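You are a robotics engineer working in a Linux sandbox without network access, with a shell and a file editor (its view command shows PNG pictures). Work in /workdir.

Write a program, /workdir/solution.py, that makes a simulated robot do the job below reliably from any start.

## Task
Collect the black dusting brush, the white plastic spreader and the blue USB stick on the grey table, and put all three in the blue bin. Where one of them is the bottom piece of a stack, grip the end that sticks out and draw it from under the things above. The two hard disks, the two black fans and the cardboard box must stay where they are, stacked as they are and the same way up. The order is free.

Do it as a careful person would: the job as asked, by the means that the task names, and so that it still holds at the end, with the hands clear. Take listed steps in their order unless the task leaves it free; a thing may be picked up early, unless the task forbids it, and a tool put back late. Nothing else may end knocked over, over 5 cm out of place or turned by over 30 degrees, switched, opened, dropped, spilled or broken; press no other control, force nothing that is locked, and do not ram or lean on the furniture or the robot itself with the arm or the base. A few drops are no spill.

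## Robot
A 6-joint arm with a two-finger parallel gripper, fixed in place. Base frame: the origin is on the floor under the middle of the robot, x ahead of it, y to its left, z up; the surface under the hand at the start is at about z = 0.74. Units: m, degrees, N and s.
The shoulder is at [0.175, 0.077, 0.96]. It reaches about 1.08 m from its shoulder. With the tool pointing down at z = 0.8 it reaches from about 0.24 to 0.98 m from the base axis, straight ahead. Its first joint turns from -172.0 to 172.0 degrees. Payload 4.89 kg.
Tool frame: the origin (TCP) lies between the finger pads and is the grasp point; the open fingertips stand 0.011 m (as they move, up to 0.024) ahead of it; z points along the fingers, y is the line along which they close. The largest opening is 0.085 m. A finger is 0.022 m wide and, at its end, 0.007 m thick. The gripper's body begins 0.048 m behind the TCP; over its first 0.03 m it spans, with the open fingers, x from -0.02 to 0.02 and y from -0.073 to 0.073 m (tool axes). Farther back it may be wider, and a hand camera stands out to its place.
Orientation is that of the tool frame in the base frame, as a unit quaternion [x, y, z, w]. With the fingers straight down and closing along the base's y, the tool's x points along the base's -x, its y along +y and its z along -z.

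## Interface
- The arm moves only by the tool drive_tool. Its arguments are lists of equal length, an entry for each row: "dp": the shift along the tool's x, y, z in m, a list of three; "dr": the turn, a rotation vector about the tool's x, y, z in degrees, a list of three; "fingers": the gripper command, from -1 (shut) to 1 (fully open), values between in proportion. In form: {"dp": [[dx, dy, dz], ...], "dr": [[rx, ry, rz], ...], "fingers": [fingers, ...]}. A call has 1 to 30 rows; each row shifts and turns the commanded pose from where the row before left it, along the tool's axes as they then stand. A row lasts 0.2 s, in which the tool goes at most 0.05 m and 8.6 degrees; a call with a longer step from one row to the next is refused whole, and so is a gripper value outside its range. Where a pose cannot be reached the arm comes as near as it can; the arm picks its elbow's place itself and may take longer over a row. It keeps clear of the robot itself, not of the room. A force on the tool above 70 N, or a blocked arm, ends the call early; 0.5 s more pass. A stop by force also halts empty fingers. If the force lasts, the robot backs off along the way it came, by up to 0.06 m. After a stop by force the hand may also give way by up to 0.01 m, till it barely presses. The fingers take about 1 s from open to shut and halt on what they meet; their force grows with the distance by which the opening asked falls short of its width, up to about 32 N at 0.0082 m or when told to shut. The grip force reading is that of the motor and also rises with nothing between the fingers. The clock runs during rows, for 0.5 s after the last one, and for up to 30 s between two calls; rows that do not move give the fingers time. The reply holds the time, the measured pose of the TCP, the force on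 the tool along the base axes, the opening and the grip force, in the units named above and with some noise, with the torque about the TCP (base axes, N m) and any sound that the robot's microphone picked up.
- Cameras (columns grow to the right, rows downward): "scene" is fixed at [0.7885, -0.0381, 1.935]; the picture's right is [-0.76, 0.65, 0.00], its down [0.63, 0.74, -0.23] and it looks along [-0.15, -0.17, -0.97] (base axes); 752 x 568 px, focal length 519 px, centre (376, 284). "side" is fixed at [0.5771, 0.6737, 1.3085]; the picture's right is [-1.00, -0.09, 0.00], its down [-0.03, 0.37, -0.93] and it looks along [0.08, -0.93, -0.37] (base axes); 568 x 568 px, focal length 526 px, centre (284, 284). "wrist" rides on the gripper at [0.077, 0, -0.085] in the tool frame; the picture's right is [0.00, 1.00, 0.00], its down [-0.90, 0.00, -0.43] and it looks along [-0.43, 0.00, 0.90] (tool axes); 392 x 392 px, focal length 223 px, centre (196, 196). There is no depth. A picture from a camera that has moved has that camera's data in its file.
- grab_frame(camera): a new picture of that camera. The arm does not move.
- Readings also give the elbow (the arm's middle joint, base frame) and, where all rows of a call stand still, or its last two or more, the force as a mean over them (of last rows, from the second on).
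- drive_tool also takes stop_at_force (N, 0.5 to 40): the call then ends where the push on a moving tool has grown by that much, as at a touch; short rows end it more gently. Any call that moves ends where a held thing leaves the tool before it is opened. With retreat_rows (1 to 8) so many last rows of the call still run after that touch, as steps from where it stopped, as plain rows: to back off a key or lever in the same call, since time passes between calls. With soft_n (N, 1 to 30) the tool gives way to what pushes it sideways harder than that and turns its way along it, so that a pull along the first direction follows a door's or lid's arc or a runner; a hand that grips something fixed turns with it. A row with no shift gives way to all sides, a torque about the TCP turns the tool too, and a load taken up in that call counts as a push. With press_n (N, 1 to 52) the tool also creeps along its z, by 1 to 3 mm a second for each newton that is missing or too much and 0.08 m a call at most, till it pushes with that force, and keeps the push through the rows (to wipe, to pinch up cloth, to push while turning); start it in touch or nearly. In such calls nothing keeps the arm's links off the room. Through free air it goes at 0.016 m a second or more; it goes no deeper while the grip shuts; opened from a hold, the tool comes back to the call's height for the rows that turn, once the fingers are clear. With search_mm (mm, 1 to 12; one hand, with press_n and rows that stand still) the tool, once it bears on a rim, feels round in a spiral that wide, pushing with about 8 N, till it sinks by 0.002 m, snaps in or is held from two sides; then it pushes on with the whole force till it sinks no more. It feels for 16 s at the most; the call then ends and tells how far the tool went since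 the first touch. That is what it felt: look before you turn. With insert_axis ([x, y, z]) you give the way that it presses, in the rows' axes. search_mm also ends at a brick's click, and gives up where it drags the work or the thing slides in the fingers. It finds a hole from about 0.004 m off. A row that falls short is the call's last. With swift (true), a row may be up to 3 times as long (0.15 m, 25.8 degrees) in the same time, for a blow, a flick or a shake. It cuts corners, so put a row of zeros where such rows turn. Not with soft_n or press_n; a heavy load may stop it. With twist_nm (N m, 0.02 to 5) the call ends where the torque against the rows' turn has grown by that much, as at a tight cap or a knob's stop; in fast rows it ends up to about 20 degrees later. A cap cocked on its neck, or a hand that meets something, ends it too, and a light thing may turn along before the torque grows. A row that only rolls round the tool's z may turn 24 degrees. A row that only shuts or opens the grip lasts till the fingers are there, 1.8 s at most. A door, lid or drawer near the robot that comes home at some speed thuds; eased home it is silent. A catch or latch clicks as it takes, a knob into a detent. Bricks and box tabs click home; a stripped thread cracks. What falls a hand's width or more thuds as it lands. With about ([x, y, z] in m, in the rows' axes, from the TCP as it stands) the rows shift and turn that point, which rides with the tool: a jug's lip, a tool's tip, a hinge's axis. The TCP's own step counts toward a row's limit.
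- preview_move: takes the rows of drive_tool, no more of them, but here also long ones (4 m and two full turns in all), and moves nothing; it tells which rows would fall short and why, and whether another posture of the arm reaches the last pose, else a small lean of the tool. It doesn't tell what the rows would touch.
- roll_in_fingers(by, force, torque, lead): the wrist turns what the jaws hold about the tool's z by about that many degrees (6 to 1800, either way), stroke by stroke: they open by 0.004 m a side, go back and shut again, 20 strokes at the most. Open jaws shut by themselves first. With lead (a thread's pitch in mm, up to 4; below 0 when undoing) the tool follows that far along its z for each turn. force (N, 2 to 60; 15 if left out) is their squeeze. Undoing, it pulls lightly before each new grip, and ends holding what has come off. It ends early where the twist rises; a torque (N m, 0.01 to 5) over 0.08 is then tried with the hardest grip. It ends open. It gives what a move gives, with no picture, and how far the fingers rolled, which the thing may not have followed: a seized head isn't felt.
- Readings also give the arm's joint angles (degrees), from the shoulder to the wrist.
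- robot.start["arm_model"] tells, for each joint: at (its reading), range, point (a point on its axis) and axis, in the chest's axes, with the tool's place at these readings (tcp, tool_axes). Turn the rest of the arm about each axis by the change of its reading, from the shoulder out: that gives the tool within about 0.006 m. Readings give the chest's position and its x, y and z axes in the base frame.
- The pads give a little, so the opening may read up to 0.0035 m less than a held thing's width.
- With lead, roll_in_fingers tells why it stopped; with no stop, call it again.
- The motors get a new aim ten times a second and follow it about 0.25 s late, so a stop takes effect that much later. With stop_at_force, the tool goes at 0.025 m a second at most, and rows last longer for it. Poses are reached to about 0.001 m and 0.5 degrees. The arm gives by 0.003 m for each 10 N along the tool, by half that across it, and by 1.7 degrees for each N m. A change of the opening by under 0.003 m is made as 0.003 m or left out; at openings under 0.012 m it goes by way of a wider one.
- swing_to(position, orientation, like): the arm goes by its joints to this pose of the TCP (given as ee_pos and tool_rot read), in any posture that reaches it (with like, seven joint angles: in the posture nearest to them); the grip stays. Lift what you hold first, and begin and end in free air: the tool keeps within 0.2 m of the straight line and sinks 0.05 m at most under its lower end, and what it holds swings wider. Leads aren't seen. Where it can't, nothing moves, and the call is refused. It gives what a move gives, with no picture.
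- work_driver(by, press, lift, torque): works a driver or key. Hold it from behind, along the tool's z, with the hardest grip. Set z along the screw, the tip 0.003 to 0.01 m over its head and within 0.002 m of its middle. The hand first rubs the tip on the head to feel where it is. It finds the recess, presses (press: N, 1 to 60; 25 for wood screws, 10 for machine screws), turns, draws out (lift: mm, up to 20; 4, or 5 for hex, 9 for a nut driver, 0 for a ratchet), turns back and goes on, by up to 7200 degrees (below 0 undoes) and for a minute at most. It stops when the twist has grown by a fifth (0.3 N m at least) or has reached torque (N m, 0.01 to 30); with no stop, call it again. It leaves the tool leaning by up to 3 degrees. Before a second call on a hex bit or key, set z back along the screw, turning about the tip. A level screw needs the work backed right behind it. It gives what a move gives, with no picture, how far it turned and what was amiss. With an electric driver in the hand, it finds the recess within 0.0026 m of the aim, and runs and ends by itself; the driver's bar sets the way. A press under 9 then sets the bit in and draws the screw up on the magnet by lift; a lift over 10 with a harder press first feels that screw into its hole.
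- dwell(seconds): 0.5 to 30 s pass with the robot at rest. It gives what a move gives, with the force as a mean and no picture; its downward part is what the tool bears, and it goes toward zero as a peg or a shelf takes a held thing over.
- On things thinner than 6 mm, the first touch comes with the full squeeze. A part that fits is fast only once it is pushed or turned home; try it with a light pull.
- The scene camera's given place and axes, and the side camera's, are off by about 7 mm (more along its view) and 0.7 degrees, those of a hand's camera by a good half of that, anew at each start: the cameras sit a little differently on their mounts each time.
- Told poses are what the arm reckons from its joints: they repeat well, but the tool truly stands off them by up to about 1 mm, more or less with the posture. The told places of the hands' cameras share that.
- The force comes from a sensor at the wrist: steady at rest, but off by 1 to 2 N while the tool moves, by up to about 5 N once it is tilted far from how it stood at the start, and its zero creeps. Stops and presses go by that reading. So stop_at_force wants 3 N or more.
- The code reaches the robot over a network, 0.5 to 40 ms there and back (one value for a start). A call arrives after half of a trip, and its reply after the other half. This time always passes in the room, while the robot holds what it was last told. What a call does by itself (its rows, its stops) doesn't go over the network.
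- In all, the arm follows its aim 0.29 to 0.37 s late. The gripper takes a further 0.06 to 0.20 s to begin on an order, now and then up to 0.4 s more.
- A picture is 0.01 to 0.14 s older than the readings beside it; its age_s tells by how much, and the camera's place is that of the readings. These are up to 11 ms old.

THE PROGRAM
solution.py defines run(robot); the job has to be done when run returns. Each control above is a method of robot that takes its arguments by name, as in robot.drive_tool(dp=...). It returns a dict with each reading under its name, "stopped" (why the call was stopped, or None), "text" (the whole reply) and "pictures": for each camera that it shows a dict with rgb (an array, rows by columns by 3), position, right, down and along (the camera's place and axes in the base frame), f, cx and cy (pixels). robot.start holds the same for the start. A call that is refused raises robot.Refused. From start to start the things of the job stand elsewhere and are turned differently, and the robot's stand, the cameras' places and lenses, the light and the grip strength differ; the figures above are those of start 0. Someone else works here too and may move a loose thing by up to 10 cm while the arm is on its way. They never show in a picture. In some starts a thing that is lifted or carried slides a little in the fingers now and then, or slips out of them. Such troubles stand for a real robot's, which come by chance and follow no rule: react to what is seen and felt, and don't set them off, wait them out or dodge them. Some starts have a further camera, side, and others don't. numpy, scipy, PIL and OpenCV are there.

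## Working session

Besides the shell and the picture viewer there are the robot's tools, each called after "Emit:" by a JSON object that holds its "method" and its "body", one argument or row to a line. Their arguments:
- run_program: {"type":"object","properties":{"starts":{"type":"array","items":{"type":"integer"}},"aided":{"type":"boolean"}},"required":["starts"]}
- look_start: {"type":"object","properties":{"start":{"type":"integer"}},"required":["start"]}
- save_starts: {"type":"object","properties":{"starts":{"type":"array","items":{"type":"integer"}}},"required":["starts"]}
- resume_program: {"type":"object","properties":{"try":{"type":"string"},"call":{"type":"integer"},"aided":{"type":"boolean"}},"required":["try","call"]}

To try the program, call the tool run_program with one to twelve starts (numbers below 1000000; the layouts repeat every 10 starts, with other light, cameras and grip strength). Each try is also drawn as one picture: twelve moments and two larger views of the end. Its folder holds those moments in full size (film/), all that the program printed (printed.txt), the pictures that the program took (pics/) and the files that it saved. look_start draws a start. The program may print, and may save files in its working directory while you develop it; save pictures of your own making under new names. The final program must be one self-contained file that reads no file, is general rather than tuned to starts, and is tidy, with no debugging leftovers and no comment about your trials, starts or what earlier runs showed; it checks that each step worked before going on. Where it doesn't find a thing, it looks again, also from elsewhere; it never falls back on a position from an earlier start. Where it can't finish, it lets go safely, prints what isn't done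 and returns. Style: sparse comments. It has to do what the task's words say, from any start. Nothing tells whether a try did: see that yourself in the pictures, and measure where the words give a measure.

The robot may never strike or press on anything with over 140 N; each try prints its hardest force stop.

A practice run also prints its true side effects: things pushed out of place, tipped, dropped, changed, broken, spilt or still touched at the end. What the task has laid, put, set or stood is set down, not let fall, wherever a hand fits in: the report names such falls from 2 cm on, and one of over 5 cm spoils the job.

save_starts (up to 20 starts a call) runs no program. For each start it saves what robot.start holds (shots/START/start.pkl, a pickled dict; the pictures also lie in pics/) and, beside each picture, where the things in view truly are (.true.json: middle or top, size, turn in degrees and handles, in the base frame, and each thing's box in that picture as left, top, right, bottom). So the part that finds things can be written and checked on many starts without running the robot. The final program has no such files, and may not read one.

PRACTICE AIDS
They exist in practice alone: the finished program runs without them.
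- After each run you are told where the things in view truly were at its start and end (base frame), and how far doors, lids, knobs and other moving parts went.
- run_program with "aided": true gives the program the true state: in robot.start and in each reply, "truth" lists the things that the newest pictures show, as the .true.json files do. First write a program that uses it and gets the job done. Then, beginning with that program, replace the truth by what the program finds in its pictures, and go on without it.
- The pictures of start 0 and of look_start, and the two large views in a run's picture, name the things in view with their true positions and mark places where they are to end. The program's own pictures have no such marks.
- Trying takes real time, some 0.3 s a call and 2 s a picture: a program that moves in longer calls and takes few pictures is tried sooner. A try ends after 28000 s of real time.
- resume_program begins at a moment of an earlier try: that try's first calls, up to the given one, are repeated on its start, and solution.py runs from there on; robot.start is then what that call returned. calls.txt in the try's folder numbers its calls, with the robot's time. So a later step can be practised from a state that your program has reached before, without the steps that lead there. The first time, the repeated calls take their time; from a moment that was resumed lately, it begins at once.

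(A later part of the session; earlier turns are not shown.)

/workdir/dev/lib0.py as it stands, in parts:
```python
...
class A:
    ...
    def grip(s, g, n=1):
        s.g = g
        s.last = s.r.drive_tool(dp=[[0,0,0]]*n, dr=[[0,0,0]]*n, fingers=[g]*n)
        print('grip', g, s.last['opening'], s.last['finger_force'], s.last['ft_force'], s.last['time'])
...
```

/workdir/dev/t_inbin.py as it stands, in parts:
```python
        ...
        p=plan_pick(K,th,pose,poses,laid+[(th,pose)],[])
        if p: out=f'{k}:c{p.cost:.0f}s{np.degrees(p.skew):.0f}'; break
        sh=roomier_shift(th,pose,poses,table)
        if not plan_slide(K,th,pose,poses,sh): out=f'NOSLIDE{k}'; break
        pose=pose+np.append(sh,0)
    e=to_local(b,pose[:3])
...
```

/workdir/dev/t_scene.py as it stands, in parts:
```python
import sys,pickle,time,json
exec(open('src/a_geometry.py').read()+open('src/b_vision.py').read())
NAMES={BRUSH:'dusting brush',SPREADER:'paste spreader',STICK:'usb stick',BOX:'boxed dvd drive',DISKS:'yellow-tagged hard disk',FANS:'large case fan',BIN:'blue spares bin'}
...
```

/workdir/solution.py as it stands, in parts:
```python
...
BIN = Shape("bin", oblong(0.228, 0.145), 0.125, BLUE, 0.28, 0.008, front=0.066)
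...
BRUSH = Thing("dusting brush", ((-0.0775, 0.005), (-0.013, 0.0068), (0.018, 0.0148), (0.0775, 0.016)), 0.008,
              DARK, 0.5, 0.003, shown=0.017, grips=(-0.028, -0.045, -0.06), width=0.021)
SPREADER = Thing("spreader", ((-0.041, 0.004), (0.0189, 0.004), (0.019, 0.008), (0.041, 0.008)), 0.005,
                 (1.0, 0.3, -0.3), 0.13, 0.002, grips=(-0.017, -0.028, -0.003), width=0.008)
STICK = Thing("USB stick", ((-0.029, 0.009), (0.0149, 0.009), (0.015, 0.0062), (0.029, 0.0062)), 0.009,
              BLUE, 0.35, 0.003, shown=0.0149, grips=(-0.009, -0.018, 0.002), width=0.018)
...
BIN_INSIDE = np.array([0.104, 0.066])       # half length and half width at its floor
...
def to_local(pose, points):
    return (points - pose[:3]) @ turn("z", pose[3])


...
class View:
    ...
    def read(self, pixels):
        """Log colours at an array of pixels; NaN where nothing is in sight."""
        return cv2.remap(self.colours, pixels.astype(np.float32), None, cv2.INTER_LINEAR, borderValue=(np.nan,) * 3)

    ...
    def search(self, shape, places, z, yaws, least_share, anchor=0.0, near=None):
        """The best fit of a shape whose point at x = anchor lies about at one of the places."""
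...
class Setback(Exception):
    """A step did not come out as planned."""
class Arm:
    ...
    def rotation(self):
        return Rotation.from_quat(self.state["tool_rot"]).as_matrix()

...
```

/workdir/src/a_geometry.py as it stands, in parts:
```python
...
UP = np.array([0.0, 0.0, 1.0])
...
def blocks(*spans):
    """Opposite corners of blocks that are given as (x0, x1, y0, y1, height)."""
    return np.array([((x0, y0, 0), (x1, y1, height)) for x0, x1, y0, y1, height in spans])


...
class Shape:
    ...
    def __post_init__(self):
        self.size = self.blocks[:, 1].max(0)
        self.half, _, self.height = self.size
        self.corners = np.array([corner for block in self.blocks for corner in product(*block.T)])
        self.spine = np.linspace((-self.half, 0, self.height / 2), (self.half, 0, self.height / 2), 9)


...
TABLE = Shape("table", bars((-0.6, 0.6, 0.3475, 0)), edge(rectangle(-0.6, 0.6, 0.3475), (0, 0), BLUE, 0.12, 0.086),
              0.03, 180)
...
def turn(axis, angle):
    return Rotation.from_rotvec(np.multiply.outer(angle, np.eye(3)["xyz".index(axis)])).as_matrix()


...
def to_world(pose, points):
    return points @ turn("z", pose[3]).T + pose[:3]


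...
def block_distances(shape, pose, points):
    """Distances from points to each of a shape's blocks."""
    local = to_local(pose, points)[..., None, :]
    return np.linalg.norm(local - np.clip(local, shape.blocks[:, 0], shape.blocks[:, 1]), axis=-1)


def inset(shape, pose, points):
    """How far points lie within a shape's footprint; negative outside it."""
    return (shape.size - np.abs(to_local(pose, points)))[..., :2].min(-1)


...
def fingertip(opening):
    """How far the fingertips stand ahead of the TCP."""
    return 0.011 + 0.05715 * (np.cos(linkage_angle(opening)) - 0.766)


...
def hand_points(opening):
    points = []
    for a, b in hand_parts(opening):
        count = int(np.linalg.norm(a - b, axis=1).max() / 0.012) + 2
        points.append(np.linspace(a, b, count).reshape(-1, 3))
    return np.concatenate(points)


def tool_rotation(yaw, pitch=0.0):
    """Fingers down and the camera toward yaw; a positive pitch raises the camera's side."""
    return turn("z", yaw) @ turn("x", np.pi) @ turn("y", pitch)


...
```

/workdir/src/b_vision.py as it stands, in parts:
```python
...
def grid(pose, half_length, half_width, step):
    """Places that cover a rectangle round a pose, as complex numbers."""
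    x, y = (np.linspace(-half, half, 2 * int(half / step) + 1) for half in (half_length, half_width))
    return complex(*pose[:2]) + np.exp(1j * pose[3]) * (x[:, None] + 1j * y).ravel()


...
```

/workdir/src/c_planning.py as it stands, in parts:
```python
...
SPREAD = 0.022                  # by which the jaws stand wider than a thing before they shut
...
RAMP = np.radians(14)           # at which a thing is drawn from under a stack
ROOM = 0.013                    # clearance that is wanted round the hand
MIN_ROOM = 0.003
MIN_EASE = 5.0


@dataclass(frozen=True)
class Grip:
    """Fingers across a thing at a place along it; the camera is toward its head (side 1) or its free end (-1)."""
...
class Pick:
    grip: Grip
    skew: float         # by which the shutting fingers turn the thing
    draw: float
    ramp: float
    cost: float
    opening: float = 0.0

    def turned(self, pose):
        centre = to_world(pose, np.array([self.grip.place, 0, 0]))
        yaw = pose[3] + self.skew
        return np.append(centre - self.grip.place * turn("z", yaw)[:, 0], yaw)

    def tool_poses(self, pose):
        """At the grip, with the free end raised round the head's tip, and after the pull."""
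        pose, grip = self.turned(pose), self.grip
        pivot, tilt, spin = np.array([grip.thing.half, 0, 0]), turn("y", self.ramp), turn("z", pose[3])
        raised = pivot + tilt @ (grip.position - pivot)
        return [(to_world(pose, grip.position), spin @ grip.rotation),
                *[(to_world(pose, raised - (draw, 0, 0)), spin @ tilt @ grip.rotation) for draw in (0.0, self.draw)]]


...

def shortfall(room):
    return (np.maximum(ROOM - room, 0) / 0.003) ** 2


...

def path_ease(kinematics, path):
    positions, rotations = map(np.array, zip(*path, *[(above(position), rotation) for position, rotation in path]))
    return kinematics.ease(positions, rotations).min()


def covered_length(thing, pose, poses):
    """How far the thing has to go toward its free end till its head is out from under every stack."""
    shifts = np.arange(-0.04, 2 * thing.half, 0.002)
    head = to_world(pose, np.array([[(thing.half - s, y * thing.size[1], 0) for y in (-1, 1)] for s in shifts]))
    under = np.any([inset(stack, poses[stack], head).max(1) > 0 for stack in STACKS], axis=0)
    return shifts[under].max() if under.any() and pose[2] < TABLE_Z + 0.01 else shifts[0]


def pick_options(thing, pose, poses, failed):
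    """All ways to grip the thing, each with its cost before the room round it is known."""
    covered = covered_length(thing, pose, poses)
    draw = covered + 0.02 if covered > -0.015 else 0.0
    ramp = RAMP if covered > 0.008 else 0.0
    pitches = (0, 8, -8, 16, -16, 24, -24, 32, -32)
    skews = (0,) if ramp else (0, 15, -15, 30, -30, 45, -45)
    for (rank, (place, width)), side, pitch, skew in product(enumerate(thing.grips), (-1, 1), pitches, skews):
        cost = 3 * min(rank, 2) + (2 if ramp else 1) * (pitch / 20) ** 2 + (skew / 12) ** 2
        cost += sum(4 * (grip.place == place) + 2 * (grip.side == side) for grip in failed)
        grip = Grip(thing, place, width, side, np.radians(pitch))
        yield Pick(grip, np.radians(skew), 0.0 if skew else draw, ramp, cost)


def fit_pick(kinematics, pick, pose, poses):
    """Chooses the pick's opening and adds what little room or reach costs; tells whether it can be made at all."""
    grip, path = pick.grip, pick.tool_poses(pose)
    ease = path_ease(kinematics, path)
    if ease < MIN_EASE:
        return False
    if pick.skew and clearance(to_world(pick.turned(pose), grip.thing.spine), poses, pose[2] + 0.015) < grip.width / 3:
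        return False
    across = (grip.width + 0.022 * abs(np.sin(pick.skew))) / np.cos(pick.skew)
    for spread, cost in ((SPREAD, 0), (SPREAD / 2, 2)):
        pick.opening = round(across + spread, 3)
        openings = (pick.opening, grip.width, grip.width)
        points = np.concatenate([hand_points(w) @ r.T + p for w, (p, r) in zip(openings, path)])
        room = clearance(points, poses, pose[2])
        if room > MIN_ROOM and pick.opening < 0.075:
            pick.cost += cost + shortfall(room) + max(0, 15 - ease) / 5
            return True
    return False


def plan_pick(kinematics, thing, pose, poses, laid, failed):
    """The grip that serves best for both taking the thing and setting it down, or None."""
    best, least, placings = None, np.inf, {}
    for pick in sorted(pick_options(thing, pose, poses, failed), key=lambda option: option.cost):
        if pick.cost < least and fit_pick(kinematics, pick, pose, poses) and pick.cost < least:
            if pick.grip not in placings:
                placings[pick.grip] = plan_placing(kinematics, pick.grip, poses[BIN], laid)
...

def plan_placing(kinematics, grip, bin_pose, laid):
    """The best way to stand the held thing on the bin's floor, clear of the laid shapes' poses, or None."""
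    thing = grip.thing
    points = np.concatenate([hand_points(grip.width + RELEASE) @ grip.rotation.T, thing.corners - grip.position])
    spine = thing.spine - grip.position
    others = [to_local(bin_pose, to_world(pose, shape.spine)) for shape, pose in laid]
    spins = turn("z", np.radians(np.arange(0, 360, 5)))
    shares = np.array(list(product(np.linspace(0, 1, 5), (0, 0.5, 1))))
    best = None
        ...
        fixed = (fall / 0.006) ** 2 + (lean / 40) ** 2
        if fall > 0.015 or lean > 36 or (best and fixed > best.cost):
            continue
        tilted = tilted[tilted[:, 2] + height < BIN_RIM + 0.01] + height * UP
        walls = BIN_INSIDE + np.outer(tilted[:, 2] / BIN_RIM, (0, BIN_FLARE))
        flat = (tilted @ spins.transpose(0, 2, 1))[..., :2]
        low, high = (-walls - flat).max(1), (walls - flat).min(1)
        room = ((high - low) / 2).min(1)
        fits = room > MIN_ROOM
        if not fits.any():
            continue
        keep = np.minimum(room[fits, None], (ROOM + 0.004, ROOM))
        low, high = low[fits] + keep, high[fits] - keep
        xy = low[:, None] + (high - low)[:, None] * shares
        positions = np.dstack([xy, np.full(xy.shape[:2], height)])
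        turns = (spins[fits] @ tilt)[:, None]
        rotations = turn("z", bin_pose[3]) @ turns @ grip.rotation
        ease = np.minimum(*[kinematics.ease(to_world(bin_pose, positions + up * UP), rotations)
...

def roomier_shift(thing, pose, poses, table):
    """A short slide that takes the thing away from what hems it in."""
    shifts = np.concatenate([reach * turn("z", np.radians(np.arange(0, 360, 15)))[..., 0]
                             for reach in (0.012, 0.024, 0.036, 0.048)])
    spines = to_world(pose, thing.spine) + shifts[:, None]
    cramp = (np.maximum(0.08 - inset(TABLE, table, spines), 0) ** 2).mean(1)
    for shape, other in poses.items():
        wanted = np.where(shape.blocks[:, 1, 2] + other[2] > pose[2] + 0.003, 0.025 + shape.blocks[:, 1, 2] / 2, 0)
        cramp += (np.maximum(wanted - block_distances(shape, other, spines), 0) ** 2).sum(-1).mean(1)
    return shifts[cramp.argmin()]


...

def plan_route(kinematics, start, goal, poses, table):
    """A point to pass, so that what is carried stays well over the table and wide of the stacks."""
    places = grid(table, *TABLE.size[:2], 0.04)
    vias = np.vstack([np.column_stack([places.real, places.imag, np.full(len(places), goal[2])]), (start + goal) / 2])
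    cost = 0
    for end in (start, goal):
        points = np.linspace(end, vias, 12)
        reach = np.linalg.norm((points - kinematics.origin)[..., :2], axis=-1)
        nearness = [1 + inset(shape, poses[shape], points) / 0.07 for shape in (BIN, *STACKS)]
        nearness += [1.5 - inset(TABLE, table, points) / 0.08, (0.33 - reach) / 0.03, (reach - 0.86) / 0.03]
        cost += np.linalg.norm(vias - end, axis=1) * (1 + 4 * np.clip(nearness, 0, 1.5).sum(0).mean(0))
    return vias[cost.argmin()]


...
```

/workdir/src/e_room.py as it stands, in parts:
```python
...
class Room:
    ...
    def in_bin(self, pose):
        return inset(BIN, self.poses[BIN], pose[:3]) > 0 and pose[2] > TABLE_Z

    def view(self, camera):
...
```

```bash
cd /workdir && cat > dev/logger.py <<'EOF'


import pickle as _pickle, time as _time
_NAMES={BRUSH.name:'dusting brush',SPREADER.name:'paste spreader',STICK.name:'usb stick','box':'boxed dvd drive','disks':'yellow-tagged hard disk','fans':'large case fan','bin':'blue spares bin'}
def _true(name):
    t = _L.T.get(_NAMES.get(name))
    return t and np.array([*t['centre'], np.radians(t['yaw'] - 90 * (name == 'bin'))])
class _Logged:
    def __init__(s, robot):
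        s.r = robot; s.start = robot.start; s.Refused = robot.Refused; s.log = [('start', {}, robot.start)]; s.f = open('dev.txt', 'w'); s.T = {}; s.arm = None
        for t in robot.start.get('truth', []): s.T[t['name']] = t
    def note(s, *a):
        print(*a, file=s.f); s.f.flush()
    def __getattr__(s, name):
        def call(**kw):
            r = getattr(s.r, name)(**kw)
            s.log.append((name, kw, r))
            for t in r.get('truth', []): s.T[t['name']] = t
            tr = ' '.join(f"{t['name'][:3]}{t['centre']}{t['yaw']:.0f}/{t['tilt']}" for t in r.get('truth', []) if t['name'][:4] in ('dust', 'past', 'usb ', 'blue'))
            if name == 'drive_tool':
                s.note(len(s.log) - 1, r['time'], f"rows {len(kw['dp'])}", 'G' if 'stop_at_force' in kw else '', r['ee_pos'], r['ft_force'], r['opening'], r['finger_force'], (r['stopped'] or '')[:48], r.get('sound', ''), tr)
                g = s.arm and s.arm.grip
                if g and r['opening'] > .003 and any(t['name'] == _NAMES[g.thing.name] for t in r.get('truth', [])):
                    R = Rotation.from_quat(r['tool_rot']).as_matrix(); c = (_true(g.thing.name)[:3] - r['ee_pos']) @ R @ g.rotation.T + g.position
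                    s.note('  held', g.thing.name[:3], np.round(c * 1e3).astype(int).tolist(), s.T[_NAMES[g.thing.name]]['tilt'], round(float(np.degrees(np.arccos(min(1, (R @ g.rotation.T)[2, 2]))))))
            else:
                s.note(len(s.log) - 1, name, kw if name == 'grab_frame' else '', tr)
            return r
        return call
def _wrap(cls, name, say):
    f = getattr(cls, name) if cls else globals()[name]
    def g(*a, **k):
        r = f(*a, **k); say(r, *a, **k); return r
    setattr(cls, name, g) if cls else globals().__setitem__(name, g)
def _fit(s, view, shape, *a, **k):
    t = _true(shape.name); e = ''
    if t is not None:
        d = (np.degrees(s.pose[3] - t[3]) + shape.period / 2) % shape.period - shape.period / 2
        e = f"err {(s.pose[0]-t[0])*1e3:.0f} {(s.pose[1]-t[1])*1e3:.0f} {d:.0f} dz {(s.pose[2]+shape.height/2-t[2])*1e3:.0f}"
    _L.note(f"  fit {'S' if view.origin[2] > 1.5 else 'W'} {shape.name.split()[-1]} {np.round(s.pose, 3).tolist()} {s.score:.2f}/{s.share:.2f}", 'near' if k.get('near') is not None else 'wide', e)
def _where(job, thing, pose):
    if pose is None: return 'None'
    if not job.room.in_bin(pose): return f'table {np.round(pose, 3).tolist()}'
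    b = job.room.poses[BIN]; return f'BIN {np.round(to_local(b, pose[:3])[:2] * 1e3).astype(int).tolist()} {(np.degrees(pose[3] - b[3]) + 180) % 360 - 180:.0f}'
_wrap(View, 'search', _fit)
_wrap(Arm, '__init__', lambda r, a, *_: setattr(_L, 'arm', a))
_wrap(Job, 'find', lambda r, job, thing, *a: _L.note('  FOUND', thing.name[:3], _where(job, thing, r), 'laid' if thing in job.laid else ''))
_wrap(None, 'calibrate_on_pads', lambda r, *a: _L.note('  pads', np.round(r[0] * 1e3, 1), round(float(r[1]), 2)))
_wrap(None, 'plan_pick', lambda r, *a: _L.note('  PICK', r and f'{r.grip.place} {r.grip.side:+d} p{np.degrees(r.grip.pitch):.0f} s{np.degrees(r.skew):.0f} o{r.opening} d{r.draw:.3f} c{r.cost:.1f}'))
_wrap(None, 'plan_slide', lambda r, *a: _L.note('  SLIDE', bool(r)))
_init = Setback.__init__
Setback.__init__ = lambda s, *a: (_init(s, *a), _L.note('  SETBACK', *a))[0]
_run = run
def run(robot):
    global _L
    _L = _Logged(robot); t = _time.process_time()
    try:
        _run(_L)
    finally:
        _L.note('cpu', round(_time.process_time() - t))
        _pickle.dump(_L.log, open('log.pkl', 'wb'))
EOF
cat > dev/story.py <<'EOF'
import sys,re,glob
for f in sorted(glob.glob(f'runs/{sys.argv[1]}*/dev.txt')):
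    o=[];n=0;last=''
    for l in open(f):
        m=re.match(r'(\d+) ',l)
        if m:
            n=int(m.group(1))
            if 'left the tool' in l: o.append(f'SLIP@{n}z'+re.search(r'\[[^,]*,[^,]*, ([\d.]+)\]',l).group(1)[:4])
        l=l.strip()
        if l.startswith('FOUND'): o.append(f'|{n} '+re.sub(r' ?\[.*\]','',l[6:]).replace(' table','') if 'table' in l else f'|{n} '+l[6:].replace(', ',','))
        elif l.startswith('PICK') and (len(sys.argv)>2 or 'None' in l or ' s0 ' not in l): o.append(l[5:])
        elif l.startswith(('SLIDE','cpu')): o.append(l)
        elif l.startswith('SETBACK') and 'left the tool' not in l and 'not in the fingers' not in l: o.append(f'!{n} '+l[8:50])
    print(f.split('/')[1],' '.join(o))
EOF
cat src/*.py dev/logger.py > solution.py && python3 -c "import ast;ast.parse(open('solution.py').read())" && python3 -m pyflakes solution.py 2>&1 | head
```

```text
python3.13: No module named pyflakes
```

Emit:
{"method": "run_program", "body": {
  "starts": [10,11,12,14,15,16],
  "aided": true
}}

```text
start 10: the program ran to its end; ended at 174 s after 70 calls; force stops 0; side effects: none; picture: runs/013_start10/film.png
truly, at the start (base frame, m): dusting brush middle [0.692, -0.467, 0.744], turned -135.0 degrees; blue spares bin middle [0.955, -0.114, 0.802], turned -87.0 degrees; paste spreader middle [0.53, -0.29, 0.743], turned -135.0 degrees; usb stick middle [0.403, -0.559, 0.744], turned -135.0 degrees; white-tagged hard disk middle [0.601, -0.559, 0.779], turned -135.0 degrees; yellow-tagged hard disk middle [0.601, -0.558, 0.753], turned -135.0 degrees; large case fan middle [0.474, -0.346, 0.753], turned -135.0 degrees; small case fan middle [0.474, -0.347, 0.776], turned -135.0 degrees; boxed dvd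 drive middle [0.318, -0.643, 0.767], turned -135.0 degrees; computer mouse middle [0.601, -0.106, 0.759], turned -135.0 degrees
truly, at the end (base frame, m): dusting brush middle [0.979, -0.123, 0.751], turned 33.0 degrees; blue spares bin middle [0.956, -0.113, 0.802], turned -87.0 degrees; paste spreader middle [0.917, -0.13, 0.746], turned 138.0 degrees; usb stick middle [0.969, -0.091, 0.748], turned -130.0 degrees; white-tagged hard disk middle [0.601, -0.559, 0.779], turned -135.0 degrees; yellow-tagged hard disk middle [0.601, -0.558, 0.753], turned -135.0 degrees; large case fan middle [0.472, -0.348, 0.752], turned -135.0 degrees; small case fan middle [0.472, -0.348, 0.775], turned -135.0 degrees; boxed dvd drive middle [0.318, -0.643, 0.767], turned -135.0 degrees; computer mouse middle [0.601, -0.106, 0.759], turned -135.0 degrees
truly, parts that move: small fan rotor turns from 0 (shut) to 360 (open) degrees: 0 at the start, 0 to 0 on the way, 0 at the end; large fan rotor turns from 0 (shut) to 360 (open) degrees: 0 at the start, 0 to 0.1 on the way, 0.1 at the end
Done: the USB stick, the spreader and the brush lie in the bin.

start 11: the program ran to its end; ended at 167 s after 68 calls; force stops 0; side effects: none; picture: runs/013_start11/film.png
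truly, at the start (base frame, m): dusting brush middle [0.763, -0.467, 0.744], turned -135.0 degrees; blue spares bin middle [1.011, -0.114, 0.802], turned 34.0 degrees; paste spreader middle [0.601, -0.29, 0.743], turned -135.0 degrees; usb stick middle [0.474, -0.559, 0.744], turned -135.0 degrees; white-tagged hard disk middle [0.672, -0.559, 0.779], turned -135.0 degrees; yellow-tagged hard disk middle [0.671, -0.558, 0.753], turned -135.0 degrees; large case fan middle [0.544, -0.346, 0.753], turned -135.0 degrees; small case fan middle [0.544, -0.347, 0.776], turned -135.0 degrees; boxed dvd drive middle [0.389, -0.643, 0.767], turned -135.0 degrees
truly, at the end (base frame, m): dusting brush middle [1.024, -0.121, 0.755], turned -82.0 degrees; blue spares bin middle [1.011, -0.114, 0.802], turned 34.0 degrees; paste spreader middle [1.023, -0.128, 0.746], turned -165.0 degrees; usb stick middle [1.015, -0.09, 0.748], turned -166.0 degrees; white-tagged hard disk middle [0.672, -0.559, 0.779], turned -135.0 degrees; yellow-tagged hard disk middle [0.671, -0.558, 0.753], turned -135.0 degrees; large case fan middle [0.544, -0.347, 0.752], turned -135.0 degrees; small case fan middle [0.543, -0.348, 0.775], turned -135.0 degrees; boxed dvd drive middle [0.389, -0.643, 0.767], turned -135.0 degrees; computer mouse middle [0.672, -0.106, 0.759], turned -135.0 degrees
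truly, parts that move: small fan rotor turns from 0 (shut) to 360 (open) degrees: 0 at the start, 0 to 0 on the way, 0 at the end; large fan rotor turns from 0 (shut) to 360 (open) degrees: 0 at the start, 0 to 0 on the way, -0 at the end
Done: the USB stick, the spreader and the brush lie in the bin.

start 12: the program ran to its end; ended at 309 s after 127 calls; force stops 0; side effects: none; picture: runs/013_start12/film.png
truly, at the start (base frame, m): dusting brush middle [0.692, -0.397, 0.744], turned -135.0 degrees; blue spares bin middle [0.969, -0.132, 0.802], turned -51.0 degrees; paste spreader middle [0.53, -0.22, 0.743], turned -135.0 degrees; usb stick middle [0.403, -0.488, 0.744], turned -135.0 degrees; white-tagged hard disk middle [0.601, -0.488, 0.779], turned -135.0 degrees; yellow-tagged hard disk middle [0.601, -0.487, 0.753], turned -135.0 degrees; large case fan middle [0.474, -0.276, 0.753], turned -135.0 degrees; small case fan middle [0.474, -0.276, 0.776], turned -135.0 degrees; boxed dvd drive middle [0.318, -0.573, 0.767], turned -135.0 degrees; small fan rotor middle [0.474, -0.276, 0.777], turned to 0.0 degrees (shut 0.0, open 360.0); large fan rotor middle [0.474, -0.276, 0.754], turned to 0.0 degrees (shut 0.0, open 360.0); computer mouse middle [0.601, -0.035, 0.759], turned -135.0 degrees
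truly, at the end (base frame, m): dusting brush middle [0.975, -0.139, 0.757], turned 66.0 degrees; blue spares bin middle [0.969, -0.132, 0.802], turned -51.0 degrees; paste spreader middle [1.024, -0.113, 0.746], turned 78.0 degrees; usb stick middle [0.985, -0.152, 0.748], turned 124.0 degrees; white-tagged hard disk middle [0.601, -0.488, 0.779], turned -135.0 degrees; yellow-tagged hard disk middle [0.601, -0.487, 0.753], turned -135.0 degrees; large case fan middle [0.472, -0.278, 0.752], turned -135.0 degrees; small case fan middle [0.471, -0.279, 0.775], turned -135.0 degrees; boxed dvd drive middle [0.318, -0.573, 0.767], turned -135.0 degrees; computer mouse middle [0.601, -0.035, 0.759], turned -135.0 degrees
truly, parts that move: small fan rotor turns from 0 (shut) to 360 (open) degrees: 0 at the start, 0 to 0 on the way, 0 at the end; large fan rotor turns from 0 (shut) to 360 (open) degrees: 0 at the start, 0 to 0 on the way, -0 at the end
spreader: it is not in the fingers
spreader: the arm fell short (stopped in row 7: the held thing left the tool; the commanded pose is now the measured one)
dusting brush: it is not in the fingers
dusting brush: the arm fell short (stopped in row 18: the held thing left the tool; the commanded pose is now the measured one)
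Done: the USB stick, the spreader and the brush lie in the bin.

start 14: the program ran to its end; ended at 183 s after 76 calls; force stops 0; side effects: none; picture: runs/013_start14/film.png
truly, at the start (base frame, m): dusting brush middle [0.728, -0.432, 0.744], turned -135.0 degrees; blue spares bin middle [0.967, 0.022, 0.802], turned 14.0 degrees; paste spreader middle [0.565, -0.255, 0.743], turned -135.0 degrees; usb stick middle [0.439, -0.523, 0.744], turned -135.0 degrees; white-tagged hard disk middle [0.637, -0.523, 0.779], turned -135.0 degrees; yellow-tagged hard disk middle [0.636, -0.523, 0.753], turned -135.0 degrees; large case fan middle [0.509, -0.311, 0.753], turned -135.0 degrees; small case fan middle [0.509, -0.311, 0.776], turned -135.0 degrees; boxed dvd drive middle [0.354, -0.608, 0.767], turned -135.0 degrees; small fan rotor middle [0.509, -0.311, 0.777], turned to 0.0 degrees (shut 0.0, open 360.0); large fan rotor middle [0.509, -0.311, 0.754], turned to 0.0 degrees (shut 0.0, open 360.0)
truly, at the end (base frame, m): dusting brush middle [0.975, 0.009, 0.756], turned -109.0 degrees; blue spares bin middle [0.966, 0.022, 0.802], turned 14.0 degrees; paste spreader middle [0.996, -0.027, 0.746], turned -115.0 degrees; usb stick middle [0.989, 0.032, 0.748], turned -162.0 degrees; white-tagged hard disk middle [0.637, -0.523, 0.779], turned -135.0 degrees; yellow-tagged hard disk middle [0.636, -0.523, 0.753], turned -135.0 degrees; large case fan middle [0.508, -0.312, 0.752], turned -135.0 degrees; small case fan middle [0.508, -0.312, 0.775], turned -135.0 degrees; boxed dvd drive middle [0.354, -0.608, 0.767], turned -135.0 degrees; computer mouse middle [0.636, -0.071, 0.759], turned -135.0 degrees
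truly, parts that move: small fan rotor turns from 0 (shut) to 360 (open) degrees: 0 at the start, 0 to 0 on the way, 0 at the end; large fan rotor turns from 0 (shut) to 360 (open) degrees: 0 at the start, -0.1 to 0 on the way, -0.1 at the end
USB stick: it is no longer between the fingers
Done: the USB stick, the spreader and the brush lie in the bin.

start 15: the program ran to its end; ended at 198 s after 75 calls; force stops 0; side effects: none; picture: runs/013_start15/film.png
truly, at the start (base frame, m): dusting brush middle [0.728, -0.432, 0.744], turned -135.0 degrees; blue spares bin middle [0.914, -0.016, 0.802], turned -172.0 degrees; paste spreader middle [0.565, -0.255, 0.743], turned -135.0 degrees; usb stick middle [0.439, -0.523, 0.744], turned -135.0 degrees; white-tagged hard disk middle [0.637, -0.523, 0.779], turned -135.0 degrees; yellow-tagged hard disk middle [0.636, -0.523, 0.753], turned -135.0 degrees; large case fan middle [0.509, -0.311, 0.753], turned -135.0 degrees; small case fan middle [0.509, -0.311, 0.776], turned -135.0 degrees; boxed dvd drive middle [0.354, -0.608, 0.767], turned -135.0 degrees
truly, at the end (base frame, m): dusting brush middle [0.916, -0.002, 0.756], turned 133.0 degrees; blue spares bin middle [0.914, -0.017, 0.802], turned -172.0 degrees; paste spreader middle [0.927, 0.038, 0.746], turned 133.0 degrees; usb stick middle [0.931, -0.031, 0.748], turned 142.0 degrees; white-tagged hard disk middle [0.637, -0.523, 0.779], turned -135.0 degrees; yellow-tagged hard disk middle [0.636, -0.523, 0.753], turned -135.0 degrees; large case fan middle [0.508, -0.312, 0.752], turned -135.0 degrees; small case fan middle [0.508, -0.313, 0.775], turned -136.0 degrees; boxed dvd drive middle [0.354, -0.608, 0.767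], turned -135.0 degrees; computer mouse middle [0.636, -0.071, 0.759], turned -135.0 degrees
truly, parts that move: small fan rotor turns from 0 (shut) to 360 (open) degrees: 0 at the start, 0 to 0 on the way, 0 at the end; large fan rotor turns from 0 (shut) to 360 (open) degrees: 0 at the start, -0.1 to 0 on the way, -0.1 at the end
Done: the USB stick, the spreader and the brush lie in the bin.

start 16: the program ran to its end; ended at 216 s after 84 calls; force stops 0; side effects: none; picture: runs/013_start16/film.png
truly, at the start (base frame, m): dusting brush middle [0.728, -0.432, 0.744], turned -135.0 degrees; blue spares bin middle [0.902, 0.062, 0.802], turned -119.0 degrees; paste spreader middle [0.565, -0.255, 0.743], turned -135.0 degrees; usb stick middle [0.439, -0.523, 0.744], turned -135.0 degrees; white-tagged hard disk middle [0.637, -0.523, 0.779], turned -135.0 degrees; yellow-tagged hard disk middle [0.636, -0.523, 0.753], turned -135.0 degrees; large case fan middle [0.509, -0.311, 0.753], turned -135.0 degrees; small case fan middle [0.509, -0.311, 0.776], turned -135.0 degrees; boxed dvd drive middle [0.354, -0.608, 0.767], turned -135.0 degrees; small fan rotor middle [0.509, -0.311, 0.777], turned to 0.0 degrees (shut 0.0, open 360.0); large fan rotor middle [0.509, -0.311, 0.754], turned to 0.0 degrees (shut 0.0, open 360.0); computer mouse middle [0.636, -0.071, 0.759], turned -135.0 degrees
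truly, at the end (base frame, m): dusting brush middle [0.893, 0.063, 0.754], turned 117.0 degrees; blue spares bin middle [0.902, 0.062, 0.802], turned -119.0 degrees; paste spreader middle [0.974, 0.048, 0.746], turned -63.0 degrees; usb stick middle [0.923, 0.029, 0.748], turned 87.0 degrees; white-tagged hard disk middle [0.637, -0.523, 0.779], turned -135.0 degrees; yellow-tagged hard disk middle [0.636, -0.523, 0.753], turned -135.0 degrees; large case fan middle [0.508, -0.311, 0.752], turned -134.0 degrees; small case fan middle [0.507, -0.312, 0.775], turned -134.0 degrees; boxed dvd drive middle [0.354, -0.608, 0.767], turned -135.0 degrees; computer mouse middle [0.636, -0.071, 0.759], turned -135.0 degrees
truly, parts that move: small fan rotor turns from 0 (shut) to 360 (open) degrees: 0 at the start, 0 to 0 on the way, 0 at the end; large fan rotor turns from 0 (shut) to 360 (open) degrees: 0 at the start, 0 to 0.1 on the way, 0 at the end
USB stick: the arm fell short (stopped in row 5: the held thing left the tool; the commanded pose is now the measured one)
Done: the USB stick, the spreader and the brush lie in the bin.
```

```bash
cd /workdir && python3 dev/story.py 013 p; for s in 10 11 12 14 15 16; do echo -n "$s: "; grep held runs/013_start$s/dev.txt | grep -v stopped | awk '{k=$2; if(k!=p){printf "\n   %s",k; p=k}; c=$3$4$5; if(c!=q){printf " %s%s/%s", c,$6,$7; q=c}}' | cut -c1-230; echo; done | grep -v '^$'
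```

```text
013_start10 |5 USB -0.009 -1 p16 s0 o0.04 d0.014 c0.6 |24 USB BIN [-14,-15] 46 laid |26 spr -0.017 -1 p8 s0 o0.03 d0.040 c0.3 |48 spr BIN [41,14] -45 laid |50 dus -0.028 +1 p8 s0 o0.043 d0.018 c0.2 |70 dus BIN [-20,13] -150 laid cpu 19
013_start11 |5 USB -0.009 -1 p16 s0 o0.04 d0.014 c0.6 |24 USB BIN [-16,21] -106 laid |26 spr -0.017 -1 p16 s0 o0.03 d0.040 c1.3 |46 spr BIN [19,3] -109 laid |48 dus -0.028 +1 p8 s0 o0.043 d0.018 c0.2 |68 dus BIN [11,11] -27 laid cpu 21
013_start12 |6 USB -0.009 -1 p16 s0 o0.04 d0.014 c0.6 |26 USB BIN [2,25] -93 laid |28 spr -0.017 -1 p8 s0 o0.03 d0.042 c0.3 SLIP@39z0.88 |43 spr -0.017 -1 p8 s0 o0.03 d0.000 c0.2 SLIP@53z0.93 |56 spr -0.017 -1 p8 s-15 o0.036 d0.000 c1.8 |76 spr BIN [-54,20] -140 laid |78 dus -0.028 -1 p8 s0 o0.043 d0.020 c0.2 SLIP@89z0.90 |93 dus -0.028 -1 p8 s0 o0.043 d0.012 c0.2 SLIP@104z0.93 |109 dus -0.028 +1 p8 s0 o0.043 d0.000 c0.2 |127 dus BIN [1,14] -151 laid cpu 33
013_start14 |6 USB -0.009 +1 p16 s0 o0.04 d0.016 c0.6 !10 it is no longer between the fingers |14 USB -0.009 -1 p16 s-15 o0.047 d0.000 c2.5 |33 USB BIN [-5,23] -85 laid |35 spr -0.017 -1 p8 s0 o0.03 d0.040 c0.3 |55 spr BIN [55,17] -39 laid |57 dus -0.028 -1 p8 s0 o0.043 d0.020 c0.2 |76 dus BIN [16,7] -34 laid cpu 20
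013_start15 |5 USB -0.009 -1 p16 s0 o0.04 d0.014 c0.6 |26 USB BIN [-9,-13] 47 laid |28 spr -0.017 -1 p8 s0 o0.03 d0.040 c0.3 |52 spr BIN [53,-19] 35 laid |54 dus -0.028 -1 p8 s0 o0.043 d0.020 c0.2 |75 dus BIN [10,-8] 36 laid cpu 18
013_start16 |5 USB -0.009 -1 p16 s0 o0.04 d0.014 c0.6 SLIP@17z0.93 |20 USB -0.009 -1 p16 s0 o0.04 d0.000 c0.6 |38 USB BIN [11,-19] 116 laid |40 spr -0.017 -1 p8 s0 o0.03 d0.042 c0.3 |61 spr BIN [44,23] -34 laid |63 dus -0.028 -1 p8 s0 o0.043 d0.020 c0.2 |84 dus BIN [-22,-5] 146 laid cpu 20
10: 
   USB [2,0,6]0/0 [1,-1,5]0/0 [1,0,5]0/0 [1,1,5]7/7 [2,1,5]6/7
   spr [-1,0,3]0/0 [-1,0,2]14/14 [-1,0,3]14/14 [-2,-1,3]13/13 [-3,1,3]6/6 [-2,1,2]12/12 [-2,1,5]5/12
   dus [-1,1,4]0/0 [-1,0,5]0/0 [0,0,5]0/0 [-3,-1,4]21/21 [-3,0,4]20/20 [-3,-1,4]20/20
11: 
   USB [-1,0,5]0/0 [-2,-1,5]0/0 [-1,0,4]0/0 [-2,0,4]7/7 [-1,1,4]6/7
   spr [-1,0,3]0/0 [0,-1,2]14/14 [0,0,2]15/14 [-1,-1,3]15/14 [0,0,1]13/12 [0,1,3]7/12
   dus [0,0,3]0/0 [1,0,3]0/0 [0,-1,3]0/0 [2,-1,3]20/20 [2,0,3]20/20
12: 
   USB [1,0,6]0/0 [0,-1,5]0/0 [1,-1,5]0/0 [-1,0,4]20/20 [-1,1,2]10/7 [-1,2,2]9/7 [-1,1,2]10/7
   spr [-1,0,4]0/0 [0,0,3]14/14 [-2,0,4]14/14 [0,-1,3]180/1 [0,-1,2]180/1 [1,0,3]179/0 [1,1,2]179/0 [-1,0,2]161/20 [-1,1,2]161/20 [0,0,2]160/20
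   dus [2,-1,4]0/0 [1,-1,4]0/0 [0,-1,4]0/0 [1,-1,4]0/0 [0,-1,4]0/0 [-1,2,4]0/0 [-1,1,4]0/0 [-3,0,4]20/20 [-2,0,4]19/20 [-3,0,5]20/20
14: 
   USB [-2,0,5]0/0 [-2,0,4]0/0 [-3,0,5]7/7 [-2,0,5]7/7 [-2,0,4]7/7
   spr [0,-1,3]0/0 [0,0,2]14/14 [-1,0,3]14/14 [0,0,2]14/14 [-1,1,2]20/20 [0,0,3]20/20
   dus [-1,0,4]0/1 [-1,1,4]0/0 [0,0,4]0/0 [0,1,4]10/10 [-1,1,4]10/10 [0,1,4]10/10
15: 
   USB [-2,0,5]0/0 [-2,1,5]1/0 [-3,0,5]1/0 [-3,-1,5]22/22 [-3,0,5]6/6
   spr [-2,0,4]0/0 [-3,1,3]14/14 [-2,1,3]14/14 [-3,0,4]14/14 [-3,0,3]2/2
   dus [-3,1,4]0/0 [-2,0,3]0/0 [-3,0,4]13/13 [-3,1,4]10/10 [-3,0,4]10/10 [-3,1,3]10/10
16: 
   USB [-2,0,5]0/0 [-1,-1,5]0/0 [-1,0,5]0/0 [-1,0,4]7/7 [0,0,4]7/7
   spr [-2,1,3]0/0 [-3,0,3]14/14 [-3,0,2]14/14 [-3,-1,3]14/14 [-2,-1,3]20/20 [-3,0,2]20/20 [-2,0,2]20/20
   dus [-3,0,4]0/0 [-1,0,3]6/6 [-1,1,4]10/10 [0,0,4]10/10 [-1,1,3]10/10
```

View /workdir/runs/013_start12/film.png

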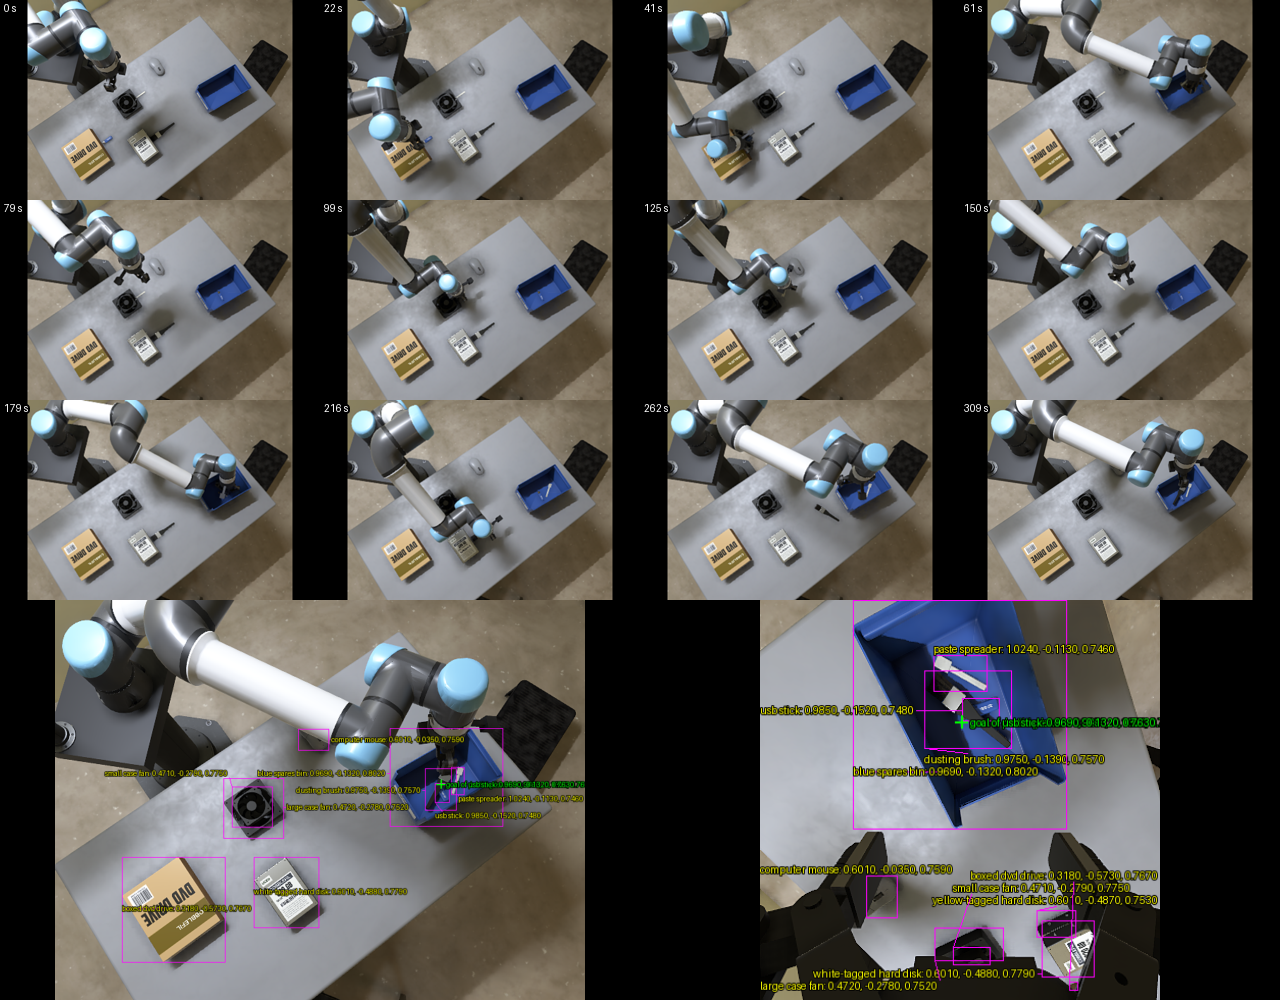

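```bash
cd /workdir && python3 - <<'EOF'
s=open('src/c_planning.py').read()
def cut(a,b,new):
    global s
    i=s.index(a); j=s.index(b,i); s=s[:i]+new+s[j:]
s=s.replace("MIN_EASE = 5.0\n","MIN_EASE = 5.0\nIN_PLACE = np.zeros((1, 3))\n")
s=s.replace('''    grip: Grip
    skew: float         # by which the shutting fingers turn the thing
    draw: float
    ramp: float
    cost: float
    opening: float = 0.0
''','''    grip: Grip
    opening: float
    skew: float         # by which the shutting fingers turn the thing
    draw: float
    ramp: float
    cost: float         # before the room round it is known
''')
cut("def shortfall(room):","def path_ease",'''def shortfall(room, least=MIN_ROOM):
    return np.where(room > least, (np.maximum(ROOM - room, 0) / 0.003) ** 2, np.inf)


def clearance(points, poses, level, shifts=IN_PLACE):
    """For each shift of the points, their least distance to whatever stands higher than the level."""
    room = np.ones(len(shifts))
    for shape, pose in poses.items():
        high = pose[2] + shape.blocks[:, 1, 2] > level + 0.003
        near = block_distances(shape, pose, points).min(1) < 2 * ROOM + np.linalg.norm(shifts, axis=1).max()
        near &= points[:, 2] < pose[2] + shape.height + ROOM
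        if high.any() and near.any():
            room = np.minimum(room, block_distances(shape, pose, points[near] + shifts[:, None])[..., high].min((1, 2)))
    return room


''')
cut("def pick_options(","def plan_placing(",'''def pick_options(thing, pose, poses, failed):
    """All ways to grip the thing, the plainest first."""
    covered = covered_length(thing, pose, poses)
    draw = covered + 0.02 if covered > -0.015 else 0.0
    ramp = RAMP if covered > 0.008 else 0.0
    pitches = np.radians([0, 8, -8, 16, -16, 24, -24, 32, -32])
    skews = np.radians([0] if ramp else [0, 15, -15, 30, -30, 45, -45])
    options = []
    for (rank, (place, width)), side, pitch, skew, spread in product(enumerate(thing.grips), (-1, 1), pitches, skews,
                                                                     (SPREAD, SPREAD / 2)):
        opening = round((width + 0.022 * abs(np.sin(skew))) / np.cos(skew) + spread, 3)
        cost = 3 * min(rank, 2) + (16 if ramp else 8) * pitch ** 2 + 25 * skew ** 2 + 2 * (spread < SPREAD)
        cost += sum(4 * (grip.place == place) + 2 * (grip.side == side) for grip in failed)
        if opening < 0.075:
            options.append(Pick(Grip(thing, place, width, side, pitch), opening, skew, 0.0 if skew else draw, ramp, cost))
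    return sorted(options, key=lambda option: option.cost)


def pick_costs(kinematics, pick, pose, poses, shifts=IN_PLACE):
    """What a pick costs with the room and reach that it has, for each shift of the thing."""
    grip, path = pick.grip, pick.tool_poses(pose)
    ease = path_ease(kinematics, path)
    costs = np.full(len(shifts), pick.cost + max(0, 15 - ease) / 5 if ease > MIN_EASE else np.inf)
    if pick.skew:
        spine = to_world(pick.turned(pose), grip.thing.spine)
        costs[clearance(spine, poses, pose[2] + 0.015, shifts) < grip.width / 3] = np.inf
    open_to = np.isfinite(costs)
    if open_to.any():
        openings = (pick.opening, grip.width, grip.width) if pick.draw else (pick.opening,)
        points = np.concatenate([hand_points(w) @ r.T + p for w, (p, r) in zip(openings, path)])
        costs[open_to] += shortfall(clearance(points, poses, pose[2], shifts[open_to]))
    return costs


def plan_pick(kinematics, thing, pose, poses, laid, failed):
    """The grip that serves best for both taking the thing and setting it down, or None."""
    best, least, placings = None, np.inf, {}
    for pick in pick_options(thing, pose, poses, failed):
        cost = pick_costs(kinematics, pick, pose, poses)[0] if pick.cost < least else np.inf
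        if cost < least:
            if pick.grip not in placings:
                placings[pick.grip] = plan_placing(kinematics, pick.grip, poses[BIN], laid)
            if placings[pick.grip] and cost + placings[pick.grip].cost < least:
                best, least = pick, cost + placings[pick.grip].cost
    return best


''')
s=s.replace("fits = room > MIN_ROOM\n","fits = room > MIN_ROOM\n")
cut("def roomier_shift(","def plan_route(",'''def slide_goals(kinematics, thing, pose, poses, table):
    """Shifts that are open to a thing, and for each how hard it would then be to grip."""
    places = grid(np.array([0, 0, 0, poses[BIN][3]]), 0.072, 0.072, 0.009)
    shifts = np.column_stack([places.real, places.imag, np.zeros(len(places))])
    spine = to_world(pose, thing.spine)
    rooms = np.array([clearance(spine, poses, pose[2] + 0.015, share * shifts) for share in np.linspace(0, 1, 12)])
    free = (rooms.min(0) > rooms[0] - 0.002) | (rooms.min(0) > thing.size[1])
    free &= (np.abs(places) > 0.005) & (inset(TABLE, table, spine + shifts[:, None]).min(1) > 0.02)
    shifts = shifts[free]
    costs = 100 - 1000 * rooms[-1, free]
    for pick in pick_options(thing, pose, poses, [])[1::2]:
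        open_to = costs > pick.cost
        if open_to.any():
            costs[open_to] = np.minimum(costs[open_to], pick_costs(kinematics, pick, pose, poses, shifts[open_to]))
    return shifts, costs + 40 * np.linalg.norm(shifts, axis=1)


def plan_slide(kinematics, thing, pose, poses, table):
    """A pose in which the shut fingers rest on the thing, and the shift that makes room for a grip; or None."""
    shifts, goal_costs = slide_goals(kinematics, thing, pose, poses, table)
    face = np.array(list(product(np.linspace(-0.011, 0.011, 7), (-0.006, 0, 0.006), [0])))
    spots = np.array(list(product(np.linspace(-0.8, 0.8, 7) * thing.half, (0, -0.006, 0.006, -0.012, 0.012), [0])))
    leans = [(0, 0), *product(np.radians([10, 20, 30]), np.radians(np.arange(0, 360, 45)))]
    best, least = None, np.inf
    for (lean, way), yaw in product(leans, np.radians(np.arange(0, 360, 20))):
        rotation = turn("z", way) @ turn("y", lean) @ tool_rotation(yaw)
        tips = face @ rotation.T
        bearing = block_distances(thing, np.zeros(4), spots[:, None] + tips * (1, 1, 0)).min(-1) == 0
        contact = np.where(bearing, tips[:, 2], 1).min(1)
        rests = (bearing.sum(1) > 3) & (contact - tips[:, 2].min() < thing.height - 0.002)
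        rotation = turn("z", pose[3]) @ rotation
        centre = pose[:3] + (thing.height - tips[:, 2].min()) * UP - fingertip(0.0) * rotation[:, 2]
        if not (len(shifts) and rests.any()) or path_ease(kinematics, [(centre, rotation)]) < MIN_EASE:
            continue
        points = hand_points(0.0) @ rotation.T + centre
        starts = to_world(pose, spots[rests]) - pose[:3]
        costs = (shortfall(clearance(points, poses, pose[2] + 0.01, starts), MIN_ROOM / 2) + 10 * lean ** 2
                 + np.abs(spots[rests]) @ (30, 400, 0))
        start = starts[costs.argmin()]
        if costs.min() + goal_costs.min() < least:
            costs = costs.min() + goal_costs + shortfall(clearance(points + start, poses, pose[2] + 0.01, shifts))
            costs[kinematics.ease(centre + start + shifts, rotation) < MIN_EASE] = np.inf
            if costs.min() < least:
                best, least = (centre + start, rotation, shifts[costs.argmin()]), costs.min()
    return best


''')
open('src/c_planning.py','w').write(s)
s=open('src/a_geometry.py').read()
s=s.replace("self.height / 2), 9)","self.height / 2), 13)")
open('src/a_geometry.py','w').write(s)
s=open('dev/t_inbin.py').read()
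s=s.replace('''        sh=roomier_shift(th,pose,poses,table)
        if not plan_slide(K,th,pose,poses,sh): out=f'NOSLIDE{k}'; break
        pose=pose+np.append(sh,0)''','''        sl=plan_slide(K,th,pose,poses,table)
        if not sl: out=f'NOSLIDE{k}'; break
        pose=pose+np.append(sl[2],0)''').replace("c{p.cost:.0f}s","c{pick_costs(K,p,pose,poses)[0]:.0f}s")
open('dev/t_inbin.py','w').write(s)
EOF
(timeout 560 python3 dev/t_inbin.py u 30 & timeout 560 python3 dev/t_inbin.py b 20; wait)
```

```text
USB stick 1:c13s15 NOSLIDE1(L1 -62,-31,90->-62,-22) 1:c21s-30 1:c23s-30 1:c6s-15 0:c8s-30 0:c2s0 NOSLIDE0(L7 -59,18,110->-59,18) 0:c36s45 1:c5s-15 1:c6s-15 fail(L1 47,20,-25->11,2) 1:c6s-15 0:c12s30 3:c8s0 0:c23s-30 0:c10s-15 fail(L7 -39,-25,28->-3,2) 1:c8s-15 0:c18s15 0:c6s0 2:c8s0 3:c21s30 1:c18s-30 0:c19s30 0:c15s-15 0:c3s-15 2:c36s-45 0:c15s-15 1:c16s-15 77
dusting brush 1:c12s-30 3:c25s45 1:c25s-30 1:c15s-15 fail(L4 -0,-10,27->9,-1) 1:c14s30 2:c16s30 fail(L7 -21,-20,171->6,-20) fail(L8 -13,13,-0->-4,40) fail(L9 -27,8,146->-0,-1) fail(L0 19,0,-166->1,9) fail(L1 3,38,179->3,38) fail(L2 25,-7,-157->-2,2) fail(L3 -3,-2,167->-3,-20) 0:c11s-15 0:c14s0 fail(L6 -0,11,12->-0,11) fail(L7 15,-6,-177->-3,39) 0:c28s45 fail(L9 -15,-35,-175->3,-26) 148
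```

```bash
cd /workdir && cat > /tmp/c.py <<'EOF'
exec(open('dev/data.py').read())
# best room for a brush at a given yaw in the bin, over positions and grips; no reach limits, no other things
b=np.array([0,0,.74,0.]); poses={BIN:b}; th=BRUSH
pl=grid(np.zeros(4),.04,.05,.005); shifts=np.c_[pl.real,pl.imag,0*pl.real]
for yaw in (0,10,20,30,40,50):
    pose=np.array([0,0,.744,np.radians(yaw)]); ok=(np.abs((to_world(pose,th.corners)+shifts[:,None])[...,:2])<BIN_INSIDE).all((1,2)); S=shifts[ok]; line=f'yaw {yaw} n {len(S)}'
    for rolls,skews in (((0,),(0,15,30,45)),((0,),(0,10,20,30,38,45)),((0,10,-10),(0,15,30,45)),((0,10,-10,18,-18),(0,15,30,45))):
        best=np.zeros(len(S))
        for (place,w),side,pitch,skew,roll in product(th.grips,(-1,1),np.radians([0,8,-8,16,-16,24,-24,32,-32]),np.radians(skews),np.radians(rolls)):
            if roll and skew>.3: continue
            op=round((w+.022*np.sin(skew))/np.cos(skew)+.011,3); pk=Pick(Grip(th,place,w,side,pitch),op,skew,0,0,0); tp=pk.turned(pose)
            g=pk.grip; p=to_world(tp,turn('x',roll)@g.position); r=turn('z',tp[3])@turn('x',roll)@g.rotation
            room=clearance(hand_points(op)@r.T+p,poses,.744,S)
            if skew: room[clearance(to_world(tp,th.spine),poses,.76,S)<w/3]=0
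            best=np.maximum(best,room)
        line+=f' | max {best.max()*1e3:.0f} >3mm {np.mean(best>.003):.2f} >6mm {np.mean(best>.006):.2f}'
    print(line,flush=True)
EOF
timeout 550 python3 /tmp/c.py
```

```text
yaw 0 n 209 | max 5 >3mm 0.16 >6mm 0.00 | max 5 >3mm 0.26 >6mm 0.00 | max 5 >3mm 0.16 >6mm 0.00 | max 5 >3mm 0.16 >6mm 0.00
yaw 10 n 160 | max 6 >3mm 0.31 >6mm 0.06 | max 8 >3mm 0.31 >6mm 0.06 | max 6 >3mm 0.31 >6mm 0.06 | max 6 >3mm 0.54 >6mm 0.06
yaw 20 n 110 | max 6 >3mm 0.59 >6mm 0.00 | max 8 >3mm 0.60 >6mm 0.19 | max 6 >3mm 0.70 >6mm 0.05 | max 7 >3mm 0.87 >6mm 0.12
yaw 30 n 72 | max 9 >3mm 1.00 >6mm 0.50 | max 7 >3mm 1.00 >6mm 0.32 | max 11 >3mm 1.00 >6mm 0.67 | max 11 >3mm 1.00 >6mm 0.67
yaw 40 n 28 | max 7 >3mm 1.00 >6mm 1.00 | max 13 >3mm 1.00 >6mm 1.00 | max 8 >3mm 1.00 >6mm 1.00 | max 8 >3mm 1.00 >6mm 1.00Traceback (most recent call last):
  File "/tmp/c.py", line 13, in <module>
    room=clearance(hand_points(op)@r.T+p,poses,.744,S)
  File "<string>", line 520, in clearance
    return umr_maximum(a, axis, None, out, keepdims, initial, where)
ValueError: zero-size array to reduction operation maximum which has no identity
```

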